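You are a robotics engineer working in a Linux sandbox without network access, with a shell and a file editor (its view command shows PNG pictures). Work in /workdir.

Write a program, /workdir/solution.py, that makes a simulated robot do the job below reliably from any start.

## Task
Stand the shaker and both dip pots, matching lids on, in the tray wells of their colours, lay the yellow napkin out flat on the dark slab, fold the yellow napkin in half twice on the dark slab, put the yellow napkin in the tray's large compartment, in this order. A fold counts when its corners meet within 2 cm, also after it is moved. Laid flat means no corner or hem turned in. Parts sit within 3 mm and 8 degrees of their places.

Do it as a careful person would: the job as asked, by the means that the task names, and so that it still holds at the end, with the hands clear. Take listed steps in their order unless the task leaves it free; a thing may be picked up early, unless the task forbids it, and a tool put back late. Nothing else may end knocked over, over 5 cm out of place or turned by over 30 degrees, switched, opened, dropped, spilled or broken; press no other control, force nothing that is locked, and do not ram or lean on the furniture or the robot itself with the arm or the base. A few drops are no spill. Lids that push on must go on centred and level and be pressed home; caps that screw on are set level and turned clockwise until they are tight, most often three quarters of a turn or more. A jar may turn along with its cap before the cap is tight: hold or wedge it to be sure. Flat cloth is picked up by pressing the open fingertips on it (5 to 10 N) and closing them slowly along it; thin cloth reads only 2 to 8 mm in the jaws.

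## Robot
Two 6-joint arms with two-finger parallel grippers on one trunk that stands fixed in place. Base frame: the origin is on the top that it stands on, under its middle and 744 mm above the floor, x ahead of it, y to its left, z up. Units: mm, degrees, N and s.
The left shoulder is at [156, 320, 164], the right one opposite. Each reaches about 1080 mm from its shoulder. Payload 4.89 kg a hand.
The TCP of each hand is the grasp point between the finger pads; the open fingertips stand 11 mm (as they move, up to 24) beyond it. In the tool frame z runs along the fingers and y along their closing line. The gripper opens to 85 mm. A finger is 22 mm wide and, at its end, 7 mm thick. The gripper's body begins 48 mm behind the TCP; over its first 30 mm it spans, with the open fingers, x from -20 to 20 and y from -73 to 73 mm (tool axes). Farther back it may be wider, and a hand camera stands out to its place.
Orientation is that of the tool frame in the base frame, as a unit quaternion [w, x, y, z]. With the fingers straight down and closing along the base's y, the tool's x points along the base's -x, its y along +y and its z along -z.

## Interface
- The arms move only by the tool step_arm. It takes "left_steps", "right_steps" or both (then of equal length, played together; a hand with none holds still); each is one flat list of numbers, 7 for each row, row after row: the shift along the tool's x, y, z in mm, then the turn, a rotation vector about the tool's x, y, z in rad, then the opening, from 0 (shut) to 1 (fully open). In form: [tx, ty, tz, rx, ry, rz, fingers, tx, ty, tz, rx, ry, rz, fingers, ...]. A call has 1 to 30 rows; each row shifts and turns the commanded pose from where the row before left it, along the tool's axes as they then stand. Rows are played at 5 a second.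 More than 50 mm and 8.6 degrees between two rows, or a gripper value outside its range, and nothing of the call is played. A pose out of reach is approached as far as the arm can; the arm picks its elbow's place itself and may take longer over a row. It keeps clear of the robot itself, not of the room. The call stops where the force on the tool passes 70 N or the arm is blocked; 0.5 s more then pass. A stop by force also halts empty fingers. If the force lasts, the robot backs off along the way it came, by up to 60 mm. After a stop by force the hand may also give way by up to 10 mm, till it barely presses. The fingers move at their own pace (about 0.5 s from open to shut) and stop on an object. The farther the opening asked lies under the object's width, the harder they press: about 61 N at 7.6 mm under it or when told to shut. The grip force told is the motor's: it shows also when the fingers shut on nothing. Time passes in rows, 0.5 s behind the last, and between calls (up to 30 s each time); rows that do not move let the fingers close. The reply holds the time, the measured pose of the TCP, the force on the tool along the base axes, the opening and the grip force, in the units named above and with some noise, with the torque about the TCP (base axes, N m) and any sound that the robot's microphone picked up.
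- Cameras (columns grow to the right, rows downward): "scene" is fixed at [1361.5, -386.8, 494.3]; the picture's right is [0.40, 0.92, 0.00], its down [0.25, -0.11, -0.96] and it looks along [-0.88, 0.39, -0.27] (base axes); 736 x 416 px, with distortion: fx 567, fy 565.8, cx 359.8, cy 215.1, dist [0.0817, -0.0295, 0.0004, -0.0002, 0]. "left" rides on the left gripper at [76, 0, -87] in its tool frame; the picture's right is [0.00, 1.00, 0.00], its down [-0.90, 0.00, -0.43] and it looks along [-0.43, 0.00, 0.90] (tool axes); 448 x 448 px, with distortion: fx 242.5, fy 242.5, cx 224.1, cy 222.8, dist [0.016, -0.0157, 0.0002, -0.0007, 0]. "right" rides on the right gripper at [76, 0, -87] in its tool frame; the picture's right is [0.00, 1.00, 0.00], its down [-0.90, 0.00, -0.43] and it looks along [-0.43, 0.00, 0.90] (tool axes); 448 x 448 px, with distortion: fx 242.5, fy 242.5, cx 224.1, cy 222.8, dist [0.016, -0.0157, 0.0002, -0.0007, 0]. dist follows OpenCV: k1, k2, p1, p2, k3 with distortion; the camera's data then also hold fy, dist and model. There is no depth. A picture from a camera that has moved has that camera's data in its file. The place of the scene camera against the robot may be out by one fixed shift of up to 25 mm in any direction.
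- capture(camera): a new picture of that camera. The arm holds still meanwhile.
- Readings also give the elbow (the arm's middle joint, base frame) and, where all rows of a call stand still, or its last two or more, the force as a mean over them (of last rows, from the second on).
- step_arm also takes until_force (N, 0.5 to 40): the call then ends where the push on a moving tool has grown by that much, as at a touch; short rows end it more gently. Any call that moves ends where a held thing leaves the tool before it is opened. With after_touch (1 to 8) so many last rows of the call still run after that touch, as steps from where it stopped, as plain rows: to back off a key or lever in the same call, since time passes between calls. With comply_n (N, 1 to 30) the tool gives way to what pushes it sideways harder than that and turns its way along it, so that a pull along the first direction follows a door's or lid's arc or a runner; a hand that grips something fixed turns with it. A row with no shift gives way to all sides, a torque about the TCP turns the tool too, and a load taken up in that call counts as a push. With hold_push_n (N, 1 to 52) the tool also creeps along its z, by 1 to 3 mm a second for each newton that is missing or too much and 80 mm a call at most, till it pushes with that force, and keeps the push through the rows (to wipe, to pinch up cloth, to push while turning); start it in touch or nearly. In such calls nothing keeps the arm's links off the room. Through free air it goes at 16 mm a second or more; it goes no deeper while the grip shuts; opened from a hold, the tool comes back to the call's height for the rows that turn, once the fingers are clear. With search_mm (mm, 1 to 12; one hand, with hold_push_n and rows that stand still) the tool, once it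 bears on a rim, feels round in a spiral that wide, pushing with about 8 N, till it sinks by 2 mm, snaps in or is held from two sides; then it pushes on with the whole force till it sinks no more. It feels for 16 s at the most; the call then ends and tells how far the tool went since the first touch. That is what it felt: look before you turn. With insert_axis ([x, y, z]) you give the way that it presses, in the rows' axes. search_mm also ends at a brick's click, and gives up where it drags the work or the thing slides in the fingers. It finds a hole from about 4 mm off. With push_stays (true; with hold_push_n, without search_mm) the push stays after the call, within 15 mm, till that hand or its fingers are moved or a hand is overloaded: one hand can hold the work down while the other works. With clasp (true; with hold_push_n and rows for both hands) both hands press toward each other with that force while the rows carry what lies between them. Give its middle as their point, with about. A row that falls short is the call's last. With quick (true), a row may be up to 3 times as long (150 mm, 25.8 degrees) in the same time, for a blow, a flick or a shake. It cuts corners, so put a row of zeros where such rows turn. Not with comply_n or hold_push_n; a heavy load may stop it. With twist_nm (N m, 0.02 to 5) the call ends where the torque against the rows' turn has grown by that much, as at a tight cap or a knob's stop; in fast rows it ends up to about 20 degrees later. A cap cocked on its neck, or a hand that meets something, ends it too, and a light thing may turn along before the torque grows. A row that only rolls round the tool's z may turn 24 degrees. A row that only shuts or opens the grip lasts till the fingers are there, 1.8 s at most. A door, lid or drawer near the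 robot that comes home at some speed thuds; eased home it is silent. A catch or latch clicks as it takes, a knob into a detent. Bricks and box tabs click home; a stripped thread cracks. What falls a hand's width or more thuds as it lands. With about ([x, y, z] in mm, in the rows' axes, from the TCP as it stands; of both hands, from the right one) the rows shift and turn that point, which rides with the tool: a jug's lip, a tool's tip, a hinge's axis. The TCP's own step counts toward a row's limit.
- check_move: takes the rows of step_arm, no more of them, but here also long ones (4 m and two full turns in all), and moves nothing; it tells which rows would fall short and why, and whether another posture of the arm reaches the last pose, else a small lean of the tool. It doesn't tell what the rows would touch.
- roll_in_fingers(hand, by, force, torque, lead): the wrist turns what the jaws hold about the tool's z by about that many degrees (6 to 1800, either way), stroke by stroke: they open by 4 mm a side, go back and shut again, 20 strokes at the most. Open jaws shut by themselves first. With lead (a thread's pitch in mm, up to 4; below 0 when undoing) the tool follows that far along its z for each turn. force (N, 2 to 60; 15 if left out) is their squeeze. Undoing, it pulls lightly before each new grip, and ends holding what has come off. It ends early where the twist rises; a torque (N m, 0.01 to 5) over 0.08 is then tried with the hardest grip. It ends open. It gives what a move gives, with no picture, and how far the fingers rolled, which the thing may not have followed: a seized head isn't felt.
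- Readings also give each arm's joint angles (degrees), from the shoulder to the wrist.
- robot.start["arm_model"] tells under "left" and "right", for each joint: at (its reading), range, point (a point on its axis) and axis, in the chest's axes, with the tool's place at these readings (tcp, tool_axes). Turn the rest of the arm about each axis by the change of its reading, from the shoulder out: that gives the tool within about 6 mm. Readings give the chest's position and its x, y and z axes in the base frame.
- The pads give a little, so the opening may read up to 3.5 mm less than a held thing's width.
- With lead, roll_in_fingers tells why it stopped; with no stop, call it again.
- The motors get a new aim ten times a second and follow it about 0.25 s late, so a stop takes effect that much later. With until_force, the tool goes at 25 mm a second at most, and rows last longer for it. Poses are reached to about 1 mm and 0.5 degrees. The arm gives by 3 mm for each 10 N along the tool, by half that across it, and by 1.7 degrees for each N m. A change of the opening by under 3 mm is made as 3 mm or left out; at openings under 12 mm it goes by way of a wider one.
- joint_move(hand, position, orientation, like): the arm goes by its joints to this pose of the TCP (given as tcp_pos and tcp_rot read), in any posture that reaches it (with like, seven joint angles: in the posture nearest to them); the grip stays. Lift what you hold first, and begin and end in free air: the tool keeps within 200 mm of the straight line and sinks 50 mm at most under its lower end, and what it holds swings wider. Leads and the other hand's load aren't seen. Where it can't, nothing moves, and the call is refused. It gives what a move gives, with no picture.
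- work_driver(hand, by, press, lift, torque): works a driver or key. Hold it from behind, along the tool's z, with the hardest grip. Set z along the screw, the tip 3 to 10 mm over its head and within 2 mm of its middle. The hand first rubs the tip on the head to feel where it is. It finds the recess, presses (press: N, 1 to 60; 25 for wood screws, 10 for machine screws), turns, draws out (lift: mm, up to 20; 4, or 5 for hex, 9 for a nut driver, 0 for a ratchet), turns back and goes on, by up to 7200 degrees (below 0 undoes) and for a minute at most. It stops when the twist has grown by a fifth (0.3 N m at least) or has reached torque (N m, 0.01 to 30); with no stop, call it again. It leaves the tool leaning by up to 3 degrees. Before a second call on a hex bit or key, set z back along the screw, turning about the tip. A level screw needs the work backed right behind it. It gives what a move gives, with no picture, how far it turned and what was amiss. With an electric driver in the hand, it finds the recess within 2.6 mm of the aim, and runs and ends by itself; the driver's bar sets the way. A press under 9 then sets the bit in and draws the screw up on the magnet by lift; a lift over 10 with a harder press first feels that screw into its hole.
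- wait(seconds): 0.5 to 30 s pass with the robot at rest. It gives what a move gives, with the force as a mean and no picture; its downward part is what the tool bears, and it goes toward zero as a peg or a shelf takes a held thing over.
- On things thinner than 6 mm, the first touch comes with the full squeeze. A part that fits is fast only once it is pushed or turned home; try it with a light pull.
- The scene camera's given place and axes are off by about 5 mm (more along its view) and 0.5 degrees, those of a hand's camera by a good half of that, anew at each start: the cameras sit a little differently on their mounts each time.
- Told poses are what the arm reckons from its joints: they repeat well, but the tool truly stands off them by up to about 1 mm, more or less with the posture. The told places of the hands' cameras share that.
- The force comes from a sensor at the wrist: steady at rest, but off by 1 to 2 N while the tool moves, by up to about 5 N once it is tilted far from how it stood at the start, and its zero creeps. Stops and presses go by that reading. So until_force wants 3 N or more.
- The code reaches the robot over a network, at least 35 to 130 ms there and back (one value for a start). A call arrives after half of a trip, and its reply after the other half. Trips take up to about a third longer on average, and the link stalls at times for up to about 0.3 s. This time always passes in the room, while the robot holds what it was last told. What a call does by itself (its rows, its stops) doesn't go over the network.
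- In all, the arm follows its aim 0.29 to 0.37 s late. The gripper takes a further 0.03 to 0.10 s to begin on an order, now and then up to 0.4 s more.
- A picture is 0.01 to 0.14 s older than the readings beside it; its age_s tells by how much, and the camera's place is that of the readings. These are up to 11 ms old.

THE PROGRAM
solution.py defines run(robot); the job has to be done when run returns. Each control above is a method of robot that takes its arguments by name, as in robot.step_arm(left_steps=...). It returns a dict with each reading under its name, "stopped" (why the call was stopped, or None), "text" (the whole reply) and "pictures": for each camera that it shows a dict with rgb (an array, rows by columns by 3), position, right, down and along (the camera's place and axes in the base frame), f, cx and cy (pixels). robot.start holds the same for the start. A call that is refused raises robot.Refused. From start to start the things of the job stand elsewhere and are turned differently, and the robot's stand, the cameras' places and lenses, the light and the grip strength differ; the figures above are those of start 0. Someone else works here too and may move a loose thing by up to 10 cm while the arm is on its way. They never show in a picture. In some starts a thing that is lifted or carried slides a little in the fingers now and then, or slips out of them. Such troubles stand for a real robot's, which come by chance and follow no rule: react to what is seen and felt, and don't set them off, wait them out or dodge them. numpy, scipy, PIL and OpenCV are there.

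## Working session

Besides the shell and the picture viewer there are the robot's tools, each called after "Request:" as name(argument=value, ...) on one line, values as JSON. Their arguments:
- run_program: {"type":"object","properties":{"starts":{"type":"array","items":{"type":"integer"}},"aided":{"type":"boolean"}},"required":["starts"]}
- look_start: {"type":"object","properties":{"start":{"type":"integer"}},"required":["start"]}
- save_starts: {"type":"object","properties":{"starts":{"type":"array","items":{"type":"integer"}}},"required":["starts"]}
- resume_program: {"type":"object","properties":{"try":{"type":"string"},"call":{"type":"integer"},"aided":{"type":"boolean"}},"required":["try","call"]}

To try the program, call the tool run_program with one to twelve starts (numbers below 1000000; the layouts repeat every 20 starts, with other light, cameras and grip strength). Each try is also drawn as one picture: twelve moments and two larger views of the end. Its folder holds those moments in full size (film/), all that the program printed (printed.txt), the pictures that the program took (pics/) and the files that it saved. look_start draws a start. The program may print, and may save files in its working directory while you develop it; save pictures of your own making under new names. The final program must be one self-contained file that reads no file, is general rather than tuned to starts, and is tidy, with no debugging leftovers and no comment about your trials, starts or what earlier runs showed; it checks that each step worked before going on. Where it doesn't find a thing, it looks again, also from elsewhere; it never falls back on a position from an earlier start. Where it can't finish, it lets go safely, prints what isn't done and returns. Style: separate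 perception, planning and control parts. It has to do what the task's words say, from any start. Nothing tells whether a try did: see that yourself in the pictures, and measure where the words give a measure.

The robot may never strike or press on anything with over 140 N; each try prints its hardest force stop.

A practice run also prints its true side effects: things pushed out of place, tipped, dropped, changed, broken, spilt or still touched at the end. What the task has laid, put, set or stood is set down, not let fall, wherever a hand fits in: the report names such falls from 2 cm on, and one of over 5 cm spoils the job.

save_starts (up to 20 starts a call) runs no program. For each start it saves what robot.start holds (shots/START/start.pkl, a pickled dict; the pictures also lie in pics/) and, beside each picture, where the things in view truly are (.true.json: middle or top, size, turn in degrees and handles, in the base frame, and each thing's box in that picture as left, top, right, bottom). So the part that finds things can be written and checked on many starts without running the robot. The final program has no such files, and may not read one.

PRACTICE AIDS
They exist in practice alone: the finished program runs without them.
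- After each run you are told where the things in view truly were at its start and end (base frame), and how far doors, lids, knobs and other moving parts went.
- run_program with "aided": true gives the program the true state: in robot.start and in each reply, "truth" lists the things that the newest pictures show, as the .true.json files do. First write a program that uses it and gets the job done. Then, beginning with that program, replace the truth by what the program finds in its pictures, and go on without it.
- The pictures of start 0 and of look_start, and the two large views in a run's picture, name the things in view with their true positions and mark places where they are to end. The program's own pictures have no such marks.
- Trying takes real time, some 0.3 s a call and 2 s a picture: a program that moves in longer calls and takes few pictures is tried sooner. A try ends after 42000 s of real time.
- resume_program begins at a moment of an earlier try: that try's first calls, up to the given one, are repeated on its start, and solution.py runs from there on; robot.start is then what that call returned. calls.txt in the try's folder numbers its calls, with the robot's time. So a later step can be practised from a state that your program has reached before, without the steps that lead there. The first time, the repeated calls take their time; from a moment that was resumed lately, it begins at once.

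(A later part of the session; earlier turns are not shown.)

```bash
cd /workdir && ls . src dev && wc -l src/* && cat src/00_head.py src/10_view.py
```

```text
.:
__pycache__
dev
pics
runs
shots
solution.py
src
start0

dev:
a.png
an2.py
ana.py
b.png
base.py
cal.pk
cl.py
clog.sh
data.py
e1.py
e10.py
e11.py
e12.py
e13.py
e2.py
e20.py
e21.py
e22.py
e3.py
e30.py
e31.py
e32.py
e33.py
e34.py
e4.py
e5.py
e6.py
e7.py
e_mock.py
ed.py
harness.py
kin.py
lay.py
log.sh
m0.png
m1.png
mk.sh
mock.py
mont.py
mt.sh
naps.py
naps2.py
old
pole.py
st_meas.py
sum.sh
summ.py
t_cal.py
t_drape.py
t_flat.py
t_map.py
t_meas.py
t_meas2.py
t_nap.py
t_plan.py
t_things.py
t_tray.py
t_why.py
undef.py
wrists.py
x.py
y.py
z.py

src:
00_head.py
10_view.py
15_things.py
20_napkin.py
30_kin.py
40_plan.py
45_drape.py
50_control.py
52_draping.py
55_eyes.py
60_rigid.py
70_folding.py
  148 src/00_head.py
  167 src/10_view.py
  245 src/15_things.py
   87 src/20_napkin.py
   91 src/30_kin.py
  134 src/40_plan.py
  123 src/45_drape.py
  182 src/50_control.py
   84 src/52_draping.py
   96 src/55_eyes.py
  140 src/60_rigid.py
   79 src/70_folding.py
 1576 total
"""Set a tasting tray: shaker and lidded dip pots into their wells, then the napkin, laid flat and folded twice.

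Units are mm, degrees and N; places are in the robot's base frame. The parts of this file:
geometry, perception (pictures -> places), planning (places -> poses and paths),
control (paths -> robot calls) and the job itself.
"""
import itertools
import re
from collections import namedtuple

import cv2
import numpy as np
from scipy import ndimage, optimize
from scipy.spatial.transform import Rotation

HANDS = ("left", "right")
OTHER = {"left": "right", "right": "left"}
UP = np.array([0.0, 0.0, 1.0])
FULL_OPENING = 85.0


class Trouble(Exception):
    """A step did not work out."""


class NoWay(Trouble):
    """An arm has no clear way to a pose."""


# ======================================================================================
# Geometry
# ======================================================================================

Pose = namedtuple("Pose", "pos rot")
Capsules = namedtuple("Capsules", "starts ends radii")


def first(findings):
    """The first finding that isn't None, else None."""
    return next((finding for finding in findings if finding is not None), None)


def unit(v):
    v = np.asarray(v, float)
    return v / (np.linalg.norm(v, axis=-1, keepdims=True) + 1e-12)


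def dot(a, b):
    return (a * b).sum(-1)


def span(a, b):
    """Level distance between two places."""
    return float(np.hypot(a[0] - b[0], a[1] - b[1]))


def at_height(xy, z):
    return np.array([xy[0], xy[1], z], float)


def heading(degrees):
    return np.array([np.cos(np.radians(degrees)), np.sin(np.radians(degrees))])


def bearing(v):
    return float(np.degrees(np.arctan2(v[1], v[0])))


def left_of(v):
    return np.array([-v[1], v[0]])


def wrap(degrees, period=360.0):
    return (degrees + period / 2) % period - period / 2


def ramp(value, low, high):
    return np.clip((value - low) / (high - low), 0, 1)


def turn(axis, degrees):
    return Rotation.from_rotvec(np.radians(degrees) * unit(axis)).as_matrix()


def angle_between(rot_a, rot_b):
    return float(np.degrees(Rotation.from_matrix(rot_a.T @ rot_b).magnitude()))


def tool_rot(yaw=0.0, tilt=0.0):
    """Fingers down, closing across the heading `yaw`; `tilt` leans the hand toward that heading."""
    return turn(UP, yaw) @ np.diag([-1.0, 1.0, -1.0]) @ turn([0, 1, 0], tilt)


def leaned(rot, toward, degrees):
    """The orientation `rot` with the back of the hand leaned toward a level direction."""
    return turn([-toward[1], toward[0], 0.0], degrees) @ rot


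def between(a, b, t):
    swing = Rotation.from_matrix(a.rot.T @ b.rot).as_rotvec()
    return Pose(a.pos + (b.pos - a.pos) * t, a.rot @ Rotation.from_rotvec(swing * t).as_matrix())


def shifted(pose, by):
    return Pose(pose.pos + np.asarray(by, float), pose.rot)


def stack(poses):
    return Pose(np.array([pose.pos for pose in poses]), np.array([pose.rot for pose in poses]))


def segment_distance(a0, a1, b0, b1):
    """Shortest distance between two line segments; works on arrays of them."""
    da, db, r = a1 - a0, b1 - b0, a0 - b0
    aa, bb, ab = dot(da, da) + 1e-9, dot(db, db) + 1e-9, dot(da, db)
    ar, br = dot(da, r), dot(db, r)
    s = np.clip((ab * br - ar * bb) / (aa * bb - ab * ab + 1e-9), 0, 1)
    t = np.clip((ab * s + br) / bb, 0, 1)
    s = np.clip((ab * t - ar) / aa, 0, 1)
    return np.linalg.norm(r + da * s[..., None] - db * t[..., None], axis=-1)


def capsules(items):
    """Capsules from a list of (end, end, radius); the ends may be arrays of places."""
    starts, ends, radii = zip(*items)
    return Capsules(np.stack(starts, -2).astype(float), np.stack(ends, -2).astype(float), np.array(radii, float))


def part(shapes, which):
    return Capsules(shapes.starts[..., which, :], shapes.ends[..., which, :], shapes.radii[which])


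def joined(*shapes):
    return Capsules(*(np.concatenate(field) for field in zip(*shapes)))


def gap(a, b):
    """Smallest gap between two sets of capsules."""
    distances = segment_distance(a.starts[..., :, None, :], a.ends[..., :, None, :],
                                 b.starts[..., None, :, :], b.ends[..., None, :, :])
    return (distances - a.radii[:, None] - b.radii).min((-2, -1))


def tip_reach(opening):
    """How far the fingertips stand beyond the TCP at an opening."""
    return float(np.interp(opening, [0, 12, 30, 43.3, 55.4, 68.5, 85.3], [23.7, 23.9, 23.3, 22, 19.7, 16.3, 10.5]))




# ======================================================================================
# Perception: pictures
# ======================================================================================

class Camera:
    """The geometry of a picture. `mount` corrects the camera's place (mm) and axes (degrees), along its own axes."""

    def __init__(self, picture, mount=(0.0,) * 6):
        axes = np.stack([picture["right"], picture["down"], picture["along"]], -1).astype(float)
        self.origin = np.asarray(picture["position"], float) + axes @ mount[:3]
        self.axes = axes @ Rotation.from_rotvec(np.radians(mount[3:])).as_matrix()
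        self.focal = np.array([picture["f"], picture.get("fy", picture["f"])], float)
        self.centre = np.array([picture["cx"], picture["cy"]], float)
        self.distortion = np.array(picture.get("dist", np.zeros(5)), float)

    def pixels(self, places):
        x, y, z = np.moveaxis((places - self.origin) @ self.axes, -1, 0)
        x, y = x / np.maximum(z, 1e-3), y / np.maximum(z, 1e-3)
        k1, k2, p1, p2, k3 = self.distortion
        r2 = np.minimum(x * x + y * y, 2.2)
        gain = 1 + r2 * (k1 + r2 * (k2 + r2 * k3)) + 2 * np.clip(p1 * y + p2 * x, -0.1, 0.1)
        return np.stack([x * gain + p2 * r2, y * gain + p1 * r2], -1) * self.focal + self.centre

    def on_level(self, pixels, z):
        """The places at a height that pixels look at."""
        lens = np.array([[self.focal[0], 0, self.centre[0]], [0, self.focal[1], self.centre[1]], [0, 0, 1]])
        flat = cv2.undistortPoints(np.reshape(pixels, (-1, 1, 2)).astype(float), lens, self.distortion)[:, 0]
        rays = np.c_[flat, np.ones(len(flat))] @ self.axes.T
        return self.origin + rays * ((z - self.origin[2]) / np.minimum(rays[:, 2:], -1e-3))

    def pixel_size(self, place):
        return np.linalg.norm(place - self.origin) / self.focal[0]


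class View(Camera):
    """A hand camera's picture, balanced by the colour `white`, with the open gripper and `robot_parts` blanked."""

    def __init__(self, picture, mount=(0.0,) * 6, white=1.0, robot_parts=None):
        super().__init__(picture, mount)
        self.rgb = (np.asarray(picture["rgb"]) / white).astype(np.float32)
        pixels = np.stack(np.indices(self.rgb.shape[:2])[::-1], -1)
        x, y = np.moveaxis((pixels - self.centre) / self.focal, -1, 0)
        self.rgb[y > np.interp(abs(x), [0.27, 0.3, 0.55, 0.8], [0.58, 0.1, 0.1, 0.3])] = np.nan
        if robot_parts is not None:
            coarse = pixels[2::4, 2::4]
            ends = self.on_level(coarse, 50.0)
            gaps = gap(capsules([(self.origin + 0 * ends, ends, 3)]), robot_parts).reshape(coarse.shape[:2])
            self.rgb[cv2.resize(gaps, self.rgb.shape[1::-1]) < 0] = np.nan

    def colours(self, places):
        """The colours seen at a two-dimensional array of places; NaN where they aren't shown."""
        pixels = np.clip(self.pixels(places), -9, 9999).astype(np.float32)
        return cv2.remap(self.rgb, pixels, None, cv2.INTER_LINEAR, borderValue=(np.nan,) * 3)


def level_grid(centre, half, step, z):
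    """Places on a level grid: x grows with the rows and y with the columns."""
    xs, ys = (np.arange(-reach, reach + step / 2, step) for reach in np.broadcast_to(half, 2))
    return np.stack([*np.meshgrid(centre[0] + xs, centre[1] + ys, indexing="ij"), np.full((len(xs), len(ys)), z)], -1)


def tone(colours):
    """Colours on a scale on which a step doesn't depend on the light."""
    return np.log(colours + 8.0)


def tint(colours, name):
    """How surely (0 to 1) colours are of the named kind."""
    tones = tone(colours)
    warm, gold = tones[..., 0] - tones[..., 1], tones[..., 1] - tones[..., 2]
    red = ramp(warm - 0.8 * np.maximum(gold, 0), 0.08, 0.25)
    if name == "red":
        return red
    if name == "green":
        return ramp(-warm, 0.05, 0.15) * ramp(gold, 0.03, 0.16)
    if name == "grey":
        return ramp(np.hypot(warm, gold), 0.3, 0.15)
    return ramp(gold, 0.12, 0.25) * ramp(warm, 0.0, 0.06) * (1 - red)


def edge_points(view, places, outward, reach, brighter_outside=False):
    """The sharpest step in colour along each line through `places`, and how strong it is."""
    pixel = view.pixel_size(places.mean(0))
    offsets = np.arange(-reach - 2 * pixel, reach + 2 * pixel, pixel / 4)
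    seen = view.colours(places[:, None] + outward[:, None] * offsets[:, None]) + 8.0
    slopes = ndimage.gaussian_filter1d(seen, 3, axis=1, order=1, mode="nearest") / seen.mean(1, keepdims=True)
    steps = np.nan_to_num(slopes.mean(-1) if brighter_outside else np.linalg.norm(slopes, axis=-1))[:, 8:-8]
    best = steps.argmax(1)
    return places + outward * offsets[8 + best, None], 4 * steps.max(1) * (best > 0) * (best < steps.shape[1] - 1)


# ======================================================================================
# Perception: the slab, the table and the cameras' mounts
# ======================================================================================

class Square(namedtuple("Square", "centre yaw half")):
    """A level square."""

    def axes(self):
        return turn(UP, self.yaw)

    def beyond(self, places):
        """How far places lie outside the square; below 0 inside."""
        return abs((places[..., :2] - self.centre[:2]) @ self.axes()[:2, :2]).max(-1) - self.half

    def outline(self, per_side):
        outward = np.repeat([at_height(heading(self.yaw + 90 * side), 0) for side in range(4)], per_side, axis=0)
        along = np.tile(np.linspace(-0.93, 0.93, per_side), 4)[:, None] * np.cross(UP, outward)
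        return self.centre + self.half * (outward + along), outward


def find_slab(view):
    """The dark square on the light table, roughly; None if the view doesn't show it."""
    centres = level_grid((330, 0), (220, 320), 10, 0.0).reshape(-1, 1, 3)
    best, least = None, 0.22
    for yaw in range(-45, 45, 3):
        rim, outward = Square(np.zeros(3), yaw, 210.0).outline(10)
        steps = tone(view.colours(centres + rim + 11 * outward)) - tone(view.colours(centres + rim - 11 * outward))
        scores = np.clip(np.nan_to_num(steps[..., 0]), -0.2, 0.6).mean(1)
        if scores.max() > least:
            best, least = Square(centres[scores.argmax(), 0], yaw, 210.0), scores.max()
    return best


def calibrate(pictures, slab):
    """The slab and the hand cameras' mounts that bring its edges together in all (hand, picture) pairs."""
    def unpack(values):
        return Square(values[:3], values[3], values[4]), dict(zip(HANDS, values[5:].reshape(2, 6)))

    def misses(values):
        slab, mounts = unpack(values)
        off_edge = [slab.beyond(Camera(picture, mounts[hand]).on_level(pixels, slab.centre[2]))
                    for (hand, picture), pixels in zip(pictures, edges) if len(pixels)]
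        return np.concatenate([*off_edge, values[2:3] / 8, values[5:] / np.tile([2, 2, 6, 0.3, 0.3, 0.3], 2)])

    values = np.array([*slab.centre, slab.yaw, slab.half, *np.zeros(12)])
    for reach, slack in ((22, 3.0), (8, 1.0), (4, 0.5)):
        slab, mounts = unpack(values)
        edges = []
        for hand, picture in pictures:
            view = View(picture, mounts[hand])
            points, strengths = edge_points(view, *slab.outline(40), reach, brighter_outside=True)
            edges.append(view.pixels(points[strengths > 0.1]))
        values = optimize.least_squares(misses, values, loss="cauchy", f_scale=slack, x_scale="jac").x
    return unpack(values)


def table_white(views, slab):
    """The colour of the table beside the slab, by which a camera's pictures are balanced."""
    rim, outward = slab.outline(40)
    seen = np.vstack([view.colours((rim + 8 * outward)[None])[0][edge_points(view, rim, outward, 4, True)[1] > 0.1]
                      for view in views])
    return np.nanmedian(seen / seen.mean(-1, keepdims=True), axis=0)


def find_wall(views, slab):
    """The table's left end, beyond which no arm may go, as (normal, distance); None if the views don't show it."""
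    ahead, left = slab.axes().T[:2]
    reaches = np.arange(slab.half + 60, 1000, 3.0)
    places = slab.centre + reaches[:, None, None] * left + np.linspace(-slab.half, slab.half, 40)[:, None] * ahead
    drops = np.array([(tone(view.colours(places - 7 * left)) - tone(view.colours(places + 7 * left))).min(-1)
                      for view in views])
    scores = np.clip(np.nan_to_num(np.fmax.reduce(drops)), 0, 0.45).mean(1)
    ends = np.flatnonzero(scores > 0.33)
    return (left, left @ slab.centre + reaches[ends[-1]] - 12) if len(ends) else None
```

```bash
cd /workdir && cat src/15_things.py
```

```text
# ======================================================================================
# Perception: the tray and the round things
# ======================================================================================

# Each round thing is known by one level circle on it: the shaker's cap, a pot's rim, a lid's edge, a well's ring.
# These are the proportions of the set; its size is measured on the tray. `seat` is the height at which
# what goes into or onto it comes to stand, `tips` and `width` tell where the fingers hold it.
Shape = namedtuple("Shape", "radius circle height girth seat tips width")
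SHAPES = {
    "shaker": Shape(radius=17.4, circle=56.5, height=58.5, girth=24.5, seat=0.0, tips=46.0, width=35.0),
    "pot": Shape(radius=27.3, circle=40.5, height=41.0, girth=27.3, seat=35.5, tips=19.0, width=54.6),
    "lid": Shape(radius=27.3, circle=8.5, height=26.5, girth=27.3, seat=0.0, tips=16.0, width=15.0),
    "well": Shape(radius=29.8, circle=12.5, height=15.0, girth=29.8, seat=6.0, tips=0.0, width=0.0),
}
WELL_COLOURS = ("red", "grey", "green")
WELL_PITCH, WELLS_TO_COMPARTMENT, COMPARTMENT_HALF = 74.5, 158.0, 110.0

Tray = namedtuple("Tray", "wells compartment scale")


class Thing(namedtuple("Thing", "colour kind foot scale")):
    """A round thing that stands on the place `foot`."""

    @property
    def key(self):
        return self.colour, self.kind

    @property
    def shape(self):
        return Shape(*(self.scale * np.array(SHAPES[self.kind])))

    def circle(self):
        return self.foot + self.shape.circle * UP

    def seat(self):
        return self.foot + self.shape.seat * UP


def spokes(count):
    return np.c_[heading(np.arange(count) * 360 / count).T, np.zeros(count)]


def roundness(colours, radii):
    """For each cell and radius (in cells): how much of a circle round it shows as an edge, and how much is in view."""
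    tones = cv2.GaussianBlur(tone(colours), (3, 3), 0.7)
    dx, dy = np.gradient(tones, axis=(0, 1))
    power = (dx * dx + dy * dy).sum(-1) + 0.002
    edges = [np.nan_to_num(field.sum(-1) / power) for field in (dx * dx - dy * dy, 2 * dx * dy)]
    reach = int(max(radii)) + 3
    x, y = np.mgrid[-reach:reach + 1, -reach:reach + 1]
    doubled, found = 2 * np.arctan2(y, x), []
    for radius in radii:
        ring = np.exp(-((np.hypot(x, y) - radius) / 0.8) ** 2)
        ring /= ring.sum()
        found.append(cv2.filter2D(edges[0], -1, ring * np.cos(doubled)) + cv2.filter2D(edges[1], -1, ring * np.sin(doubled)))
    return np.array(found), cv2.filter2D(np.isfinite(power).astype(np.float32), -1, ring)


def disc(radius):
    return np.uint8(np.hypot(*np.mgrid[-int(radius):int(radius) + 1, -int(radius):int(radius) + 1]) <= radius)


def disc_mean(values, radius):
    return cv2.filter2D(np.nan_to_num(values).astype(np.float32), -1, disc(radius) / disc(radius).sum())


def circle_scores(views, grid, radius, colour, sizes=(0.97, 1.03)):
    """How well all views agree on a circle of about this radius, filled with this colour, at each place of a grid."""
    cell = grid[1, 0, 0] - grid[0, 0, 0]
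    total, weight = 0.0, 0.35
    for view in views:
        colours = view.colours(grid)
        rounds, shown = roundness(colours, radius / cell * np.array(sizes))
        filled = ramp(disc_mean(tint(colours, colour), 0.9 * radius / cell), 0.15, 0.7)
        total, weight = total + (0.15 * shown + 0.85 * rounds) * filled, weight + shown
    return (total / weight).max(0)


def dark_body_scores(views, grid, radius):
    """How surely the slanted views show a dark body standing on each place of a grid."""
    total, weight = 0.1, 0.2
    for view in views:
        sight = view.origin - grid
        colours = view.colours(grid + 0.8 * radius * (UP + unit(sight * [1, 1, 0])))
        light = colours.mean(-1)
        trust = ramp(np.hypot(sight[..., 0], sight[..., 1]) / sight[..., 2], 0.15, 0.4) * np.isfinite(light)
        dark = ramp(light / np.nanpercentile(view.rgb, 90), 0.7, 0.45) * tint(colours, "grey")
        total, weight = total + trust * np.nan_to_num(dark), weight + trust
    return total / weight


def peaks(scores, grid, apart, count):
    """The best places of a score map with their scores, best first."""
    scores, found = scores.copy(), []
    for _ in range(count):
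        cell = np.unravel_index(scores.argmax(), scores.shape)
        found.append((grid[cell], scores[cell]))
        scores[np.linalg.norm(grid - grid[cell], axis=-1) < apart] = -1
    return found


def centre_of_rings(view, centre, radius):
    """The place near a guess round which a rim looks most alike in all directions."""
    rim = (np.arange(0.8 * radius, 1.13 * radius, 0.5)[:, None, None] * spokes(60)).reshape(-1, 3)
    for reach, step in ((4.8, 0.8), (0.8, 0.2)):
        centres = level_grid(centre, reach, step, centre[2]).reshape(-1, 3)
        tones = tone(view.colours(centres[:, None] + rim)).reshape(len(centres), -1, 60, 3)
        steps = np.nan_to_num(tones[:, 2:] - tones[:, :-2])
        steps /= np.linalg.norm(steps, axis=-1, keepdims=True) + 0.3
        centre = centres[(steps.mean(2) ** 2).sum((1, 2)).argmax()]
    return centre


def likely_things(views, grid, barred, colour, kind, scale):
    """Where on a grid a thing may stand, the likeliest place first. `barred` marks the cells where it can't."""
    shape = Thing(colour, kind, None, scale).shape
    scores = circle_scores(views, grid + shape.circle * UP, shape.radius, colour)
    if kind == "shaker":
        scores += circle_scores(views, grid + 6 * UP, shape.girth, colour)
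        scores *= dark_body_scores(views, grid, shape.girth) / 2
    return [Thing(colour, kind, place, scale) for place, score in peaks(scores * ~barred, grid, 40, 3) if score > 0.25]


def measure_thing(view, thing, reach=14.0):
    """The thing as a close view from above shows it, within `reach` of where it is thought to be; None if it isn't there."""
    grid = level_grid(thing.foot, reach + 45, 1.2, thing.circle()[2])
    near = np.linalg.norm(grid - thing.circle(), axis=-1) < reach
    (centre, score), = peaks(circle_scores([view], grid, thing.shape.radius, thing.colour, (0.96, 1.0, 1.04)) * near, grid, 1, 1)
    centre = centre_of_rings(view, centre, thing.shape.radius)
    if score < 0.42 or thing.kind not in ("shaker", kind_by_rim(view, centre, thing.shape.radius, thing.colour)):
        return None
    return thing._replace(foot=at_height(centre, thing.foot[2]))


def kind_by_rim(view, centre, radius, colour):
    """A well has a wooden ring; a pot's rim has its colour and is lighter than its inside; a lid is all alike."""
    inner, rim = np.nan_to_num(view.colours(centre + radius * np.array([0.7, 0.93])[:, None, None] * spokes(36))) + 1
    if tint(rim, "wood").mean() > tint(rim, colour).mean():
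        return "well"
    return "pot" if np.median(inner.max(-1) / rim.max(-1)) < 0.85 else "lid"


def find_tray(views, grid, pattern, kinds):
    """The tray, known by the `kinds` of things on top at its outer wells and by the wooden floor beside them."""
    level = grid[0, 0, 2]
    wood = np.nan_to_num(np.fmax.reduce([tint(view.colours(grid), "wood") for view in views]))

    def places_of(colour):
        scores = [circle_scores(views, grid + (top.circle()[2] - level) * UP,
                                top.shape.radius * (0.85 if top.kind == "well" else 1.0), colour, (0.92, 1.0, 1.08))
                  for top in pile_at(pattern, colour) if top.kind in kinds]
        return peaks(np.max(scores, axis=0), grid, 30, 5)

    best, least = None, 0.3
    for (red, red_score), (green, green_score), side in itertools.product(places_of("red"), places_of("green"), (-90, 90)):
        tray = tray_from_wells(red, green, side)
        floor = np.vstack([tray.compartment._replace(half=half).outline(5)[0] for half in (40, 90)])
        cells = (floor - grid[0, 0])[:, :2] / (grid[1, 0, 0] - grid[0, 0, 0])
        score = min(red_score, green_score) * ndimage.map_coordinates(wood, cells.T, order=1).mean()
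        if 0.85 < tray.scale < 1.18 and score > least:
            best, least = tray, score
    return best


def tray_from_wells(red, green, side):
    """The tray whose outer wells stand at these places, with the compartment to one side (degrees) of their row."""
    scale, middle, yaw = span(red, green) / (2 * WELL_PITCH), (red + green) / 2, bearing(green - red) + side
    wells = {colour: Thing(colour, "well", foot, scale) for colour, foot in zip(WELL_COLOURS, (red, middle, green))}
    centre = wells["grey"].seat() + at_height(heading(yaw), 0) * WELLS_TO_COMPARTMENT * scale
    return Tray(wells, Square(centre, yaw, COMPARTMENT_HALF * scale), scale)


def in_place(tray, key):
    """A thing as it stands in its place in the tray."""
    colour, kind = key
    return Thing(colour, kind, holder_of(tray, key).seat(), tray.scale)


def holder_of(tray, key):
    """The well that a thing goes into, or the pot that a lid goes onto."""
    colour, kind = key
    return in_place(tray, (colour, "pot")) if kind == "lid" else tray.wells[colour]


def pile_at(tray, colour):
    """An outer well with all that belongs in it, from the top down."""
    return [in_place(tray, (colour, "lid")), in_place(tray, (colour, "pot")), tray.wells[colour]]


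def measure_tray(view, tray):
    """The tray as a close view of its wells shows it; None if they aren't there."""
    tops = [first(measure_thing(view, thing) for thing in pile_at(tray, colour)) for colour in ("red", "green")]
    if not all(tops):
        return None
    red, green = (at_height(top.foot, tray.wells["grey"].foot[2]) for top in tops)
    return tray_from_wells(red, green, 90 * np.sign(wrap(tray.compartment.yaw - bearing(green - red))))


class Site:
    """What is known of the table and the things on it."""

    def __init__(self):
        self.level = 0.0
        self.slab = None
        self.wall = None
        self.tray = None
        self.things = {}
        self.seated = []

    def grid(self):
        """The part of the table's level that the arms can work on."""
        return level_grid((250, 0), (430, 760), 2.5, self.level)

    def ground(self, place):
        """The place on the table, or on the tray's floor, under a place."""
        compartment = self.tray.compartment
        return at_height(place, compartment.centre[2] if compartment.beyond(place) < 0 else self.level)

    def on_tray(self, places):
        compartment = self.tray.compartment
        wells = compartment._replace(centre=(compartment.centre + self.tray.wells["grey"].foot) / 2)
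        return np.minimum(compartment.beyond(places), wells.beyond(places) - 10) < 14

    def obstacles(self, apart_from=None):
        """The things as capsules, leaving out one of them and what it stands on."""
        things = [thing for thing in self.things.values()
                  if apart_from is None or thing.key != apart_from.key and span(thing.foot, apart_from.foot) > 15]
        return capsules([(thing.foot, thing.foot + (thing.shape.height - 0.7 * thing.shape.girth) * UP, thing.shape.girth)
                         for thing in things]) if things else None

    def free_room(self, places):
        """How far places on the table lie from the robot's feet, the wells and the things."""
        discs = [(np.zeros(2), 50), *((SHOULDER * mirror, 75) for mirror in MIRROR.values()),
                 *((thing.foot, thing.shape.girth) for thing in [*self.tray.wells.values(), *self.things.values()])]
        return np.min([np.linalg.norm(places[..., :2] - centre[:2], axis=-1) - radius for centre, radius in discs], axis=0)


def bare_spots(view, site):
    """Places on the slab with nothing near them, the freest first."""
    grid = level_grid(site.slab.centre, 1.45 * site.slab.half, 4.0, site.level)
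    bare = (tint(view.colours(grid), "grey") > 0.5) & (site.slab.beyond(grid) < 25)
    room = np.minimum(4.0 * ndimage.distance_transform_edt(bare), site.free_room(grid))
    return [place for place, free in peaks(room, grid, 70, 5) if free > 45]
```

```bash
cd /workdir && cat src/20_napkin.py src/30_kin.py
```

```text
# ======================================================================================
# Perception: the napkin
# ======================================================================================

# A straight stretch of the outline, with the cloth on its left; `square` tells at which ends it makes a right angle.
Edge = namedtuple("Edge", "start end square")


def fit_line(points):
    """A place on the line through points, and its direction from the first of them toward the last."""
    direction, place = cv2.fitLine(points.astype(np.float32), cv2.DIST_L1, 0, 0.01, 0.01).reshape(2, 2).astype(float)
    return place, direction * np.copysign(1, direction @ (points[-1] - points[0]))


def find_napkin(views, grid, on_wood):
    """The napkin on a grid of 1 mm, if the views show all of it. `on_wood` marks where the ground is yellowish too."""
    colours = np.array([cv2.GaussianBlur(view.colours(grid), (5, 5), 1.0) for view in views])
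    seen = np.isfinite(colours).all(-1)
    colours = np.take_along_axis(np.nan_to_num(colours), seen.argmax(0)[None, ..., None], axis=0)[0]
    red, green, blue = np.moveaxis(tone(colours), -1, 0)
    gold = (green - blue) * (red - green > -0.04) * (red - green < 0.8 * (green - blue))
    full = np.sort(gold, axis=None)[-9000]
    cloth = np.uint8(gold > full * np.where(on_wood, 0.76, 0.5))
    cloth = cv2.morphologyEx(cv2.morphologyEx(cloth, cv2.MORPH_OPEN, disc(3)), cv2.MORPH_CLOSE, disc(5))
    outlines = cv2.findContours(cloth, cv2.RETR_EXTERNAL, cv2.CHAIN_APPROX_NONE)[0]
    if full < 0.55 or not outlines:
        return None
    cells = tuple(max(outlines, key=cv2.contourArea)[:, 0, ::-1].T)
    napkin = Napkin(grid[cells][:, :2])
    return napkin if napkin.area > 8000 and ndimage.binary_erosion(seen.any(0), iterations=3)[cells].all() else None


class Napkin:
    """The napkin as its outline, which runs counterclockwise, shows it from above."""

    def __init__(self, outline):
        self.outline = outline
        self.contour = outline.astype(np.float32)
        moments = cv2.moments(self.contour[:, None])
        self.area = moments["m00"]
        self.centre = np.array([moments["m10"], moments["m01"]]) / self.area

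    def depth(self, place):
        """How far a place lies inside the outline."""
        return cv2.pointPolygonTest(self.contour, (float(place[0]), float(place[1])), True)

    def chord(self, place, direction):
        """How far the cloth reaches back (below 0) and ahead from a place along a direction."""
        offsets = self.outline - place
        sides = offsets @ left_of(direction) > 0
        crossings = offsets[sides != np.roll(sides, 1)] @ direction
        if self.depth(place) < 1:
            return np.zeros(2)
        return np.array([crossings[crossings < 0].max(), crossings[crossings > 0].min()])

    def edges(self, band):
        """The straight stretches of the outline, cut to where a band of this depth along them is all cloth."""
        bends = cv2.approxPolyDP(self.contour, 8, True)[:, 0]
        marks = sorted(np.linalg.norm(self.outline - bend, axis=1).argmin() for bend in bends)
        for begin, end in zip(marks, marks[1:] + [marks[0] + len(self.outline)]):
            points = self.outline.take(range(begin + 8, end - 8), axis=0, mode="wrap")
            if len(points) > 50:
                place, along = fit_line(points)
                rim, shallow, middle, deep = (self.chord(place + depth * left_of(along), along) for depth in (6, 25, band, 85))
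                back, ahead = max(rim[0], shallow[0], middle[0]), min(rim[1], shallow[1], middle[1])
                square = (abs(deep - shallow) < 14) & (abs(middle - shallow) < 12) & (abs(rim - shallow) < 25)
                yield Edge(place + back * along, place + ahead * along, square)

    def corners(self):
        """The corners of the four-sided figure that the outline follows best."""
        corners = cv2.boxPoints(cv2.minAreaRect(self.contour)).astype(float)
        for reach in (40, 14, 7):
            lines = []
            for start, end in zip(corners, np.roll(corners, -1, axis=0)):
                along, offsets = unit(end - start), self.outline - (start + end) / 2
                near = (abs(offsets @ along) < 0.4 * span(start, end)) & (abs(offsets @ left_of(along)) < reach)
                place, along = fit_line(self.outline[near]) if near.sum() > 30 else (start, along)
                lines.append([*left_of(along), -left_of(along) @ place])
            crossings = np.cross(np.roll(lines, 1, axis=0), lines)
            corners = crossings[:, :2] / crossings[:, 2:]
        return corners

    def tip(self):
        """The place on the outline that sticks out farthest."""
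        return self.outline[np.linalg.norm(self.outline - self.centre, axis=1).argmax()]
# ======================================================================================
# Planning: the arms
# ======================================================================================

SHOULDER = np.array([60.0, -420.0, 164.0])  # of the right arm; the left arm is its mirror image
MIRROR = {"right": np.array([1.0, 1.0, 1.0]), "left": np.array([1.0, -1.0, 1.0])}
UPPER_ARM, FOREARM, WRIST_DROP, WRIST_SIDE, ARM_SIDE, HAND_LENGTH = 425.0, 392.0, 100.0, 127.0, 134.0, 242.0
JOINT_RANGE = np.array([[-170, 170], [-95, 112], [2, 164], [-66, 273], [-170, 170], [-175, 175]], float)
CAMERA_MOUNT = np.array([76.0, 0.0, -87.0])
TRUNK = capsules([((0, 0, 0), (0, 0, 40), 50), ((-80, 0, 95), (55, 0, 95), 27), ((-80, 0, 102), (-80, 0, 102), 32),
                  ((-5, 0, 100), (-170, 0, 800), 18)])
STAND, MOVING, ARM, WRIST, HAND, FINGERS = np.s_[:3], np.s_[2:], np.s_[:8], np.s_[5:8], np.s_[8:], np.s_[12:]


def arm_joints(hand, pose):
    """Joint angles for poses of the TCP (elbow up); NaN where out of reach."""
    mirror = MIRROR[hand]
    x_tool, z_tool = pose.rot[..., 0] * mirror, pose.rot[..., 2] * mirror
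    wrist = pose.pos * mirror - HAND_LENGTH * z_tool - SHOULDER
    with np.errstate(invalid="ignore", divide="ignore"):
        q1 = np.arctan2(wrist[..., 1], wrist[..., 0]) - np.arcsin(ARM_SIDE / np.hypot(wrist[..., 0], wrist[..., 1]))
        out = np.stack([np.cos(q1), np.sin(q1), 0 * q1], -1)
        side = np.cross(UP, out)
        drop = unit(np.cross(z_tool, side))
        fore_end = wrist - WRIST_DROP * drop
        r, z = dot(fore_end, out), fore_end[..., 2]
        q3 = np.arccos((r * r + z * z - UPPER_ARM ** 2 - FOREARM ** 2) / (2 * UPPER_ARM * FOREARM))
    q2 = np.arctan2(r, z) - np.arctan2(FOREARM * np.sin(q3), UPPER_ARM + FOREARM * np.cos(q3))
    q4 = q2 + q3 + np.pi - (np.arctan2(dot(drop, out), drop[..., 2]) + np.pi / 2) % (2 * np.pi)
    q5 = np.arccos(np.clip(dot(z_tool, side), -1, 1))
    q6 = np.arctan2(dot(x_tool, np.cross(drop, z_tool)), -dot(x_tool, drop))
    return np.degrees(np.stack([wrap(q1, 2 * np.pi), q2, q3, q4, q5, q6], -1))


def arm_shape(hand, joints, opening=FULL_OPENING):
    """The TCP's pose and the arm's links, from its base to the fingers, for sets of joint angles."""
    q1, q2, q3, q4, q5, q6 = np.moveaxis(np.radians(joints), -1, 0)[..., None]
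    out = np.concatenate([np.cos(q1), np.sin(q1), 0 * q1], -1)
    side = np.cross(UP, out)
    upper, fore, drop = (np.sin(a) * out + np.cos(a) * UP for a in (q2, q2 + q3, q2 + q3 + np.pi / 2 - q4))
    z_tool = np.cos(q5) * side + np.sin(q5) * np.cross(side, drop)
    x_tool = np.sin(q6) * np.cross(drop, z_tool) - np.cos(q6) * drop
    y_tool = np.cross(z_tool, x_tool)
    shoulder = SHOULDER + 0 * out
    elbow = shoulder + UPPER_ARM * upper
    fore_end = elbow + FOREARM * fore + (ARM_SIDE - WRIST_SIDE) * side
    wrist = fore_end + WRIST_DROP * drop + WRIST_SIDE * side
    tcp = wrist + HAND_LENGTH * z_tool
    knuckle, tip = (28 + 0.28 * opening) * y_tool, (opening / 2 + 2) * y_tool
    camera, box = tcp + 76 * x_tool - 95 * z_tool, tcp - 55 * x_tool - 95 * z_tool
    tips = tcp + (tip_reach(opening) - 11) * z_tool
    links = capsules([
        (shoulder - 164 * UP, shoulder + 10 * UP, 72),
        (shoulder + 38 * side, shoulder + 158 * side, 60),
        (shoulder + 138 * side, shoulder + 138 * side + 400 * upper, 50),
        (elbow + 27 * side, elbow + 147 * side, 55),
        (elbow + 7 * side, fore_end, 38),
        (fore_end - 20 * side, fore_end + 120 * side, 40),
        (wrist - 110 * drop, wrist + 10 * drop, 40),
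        (wrist - 20 * z_tool, tcp - 142 * z_tool, 40),
        (tcp - 142 * z_tool, tcp - 110 * z_tool, 38),
        (camera, camera, 28),
        (box, box, 25),
        (tcp - 55 * z_tool - knuckle, tcp - 55 * z_tool + knuckle, 22),
        (tips + tip, tcp - 35 * z_tool + tip + 12 * y_tool, 12),
        (tips - tip, tcp - 35 * z_tool - tip - 12 * y_tool, 12)])
    mirror = MIRROR[hand]
    x_tool, z_tool = x_tool * mirror, z_tool * mirror
    pose = Pose(tcp * mirror, np.stack([x_tool, np.cross(z_tool, x_tool), z_tool], -1))
    return pose, Capsules(links.starts * mirror, links.ends * mirror, links.radii)


def own_room(joints, links):
    """How much room (mm) postures leave to the arm itself, the trunk, the joints' ends and singular postures."""
    lift, bend, pitch = np.moveaxis(np.radians(joints[..., 1:4]), -1, 0)
    wrist_reach = UPPER_ARM * np.sin(lift) + FOREARM * np.sin(lift + bend) + WRIST_DROP * np.cos(lift + bend - pitch)
    return np.min([gap(part(links, WRIST), part(links, STAND)) - 30, stand_room(links, links),
                   gap(part(links, np.s_[2:12]), TRUNK) - 14, gap(part(links, FINGERS), TRUNK) - 6,
                   4 * np.minimum(joints - JOINT_RANGE[:, 0], JOINT_RANGE[:, 1] - joints).min(-1) - 12,
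                   4 * (joints[..., 2] - 16), 4 * (65 - abs(joints[..., 4] - 90)), wrist_reach - 90], axis=0)


def stand_room(links, stand_links):
    """A hand's room to an arm's stand, round which the robot keeps a wide berth."""
    return (gap(part(links, HAND), part(stand_links, STAND)) - 24) / 2


def mutual_room(links, other_links):
    """How much room the two arms leave to each other."""
    return np.min([gap(part(links, ARM), other_links) - 15, gap(links, part(other_links, ARM)) - 15,
                   stand_room(links, other_links), gap(part(links, HAND), part(other_links, HAND)) - 4], axis=0)
```

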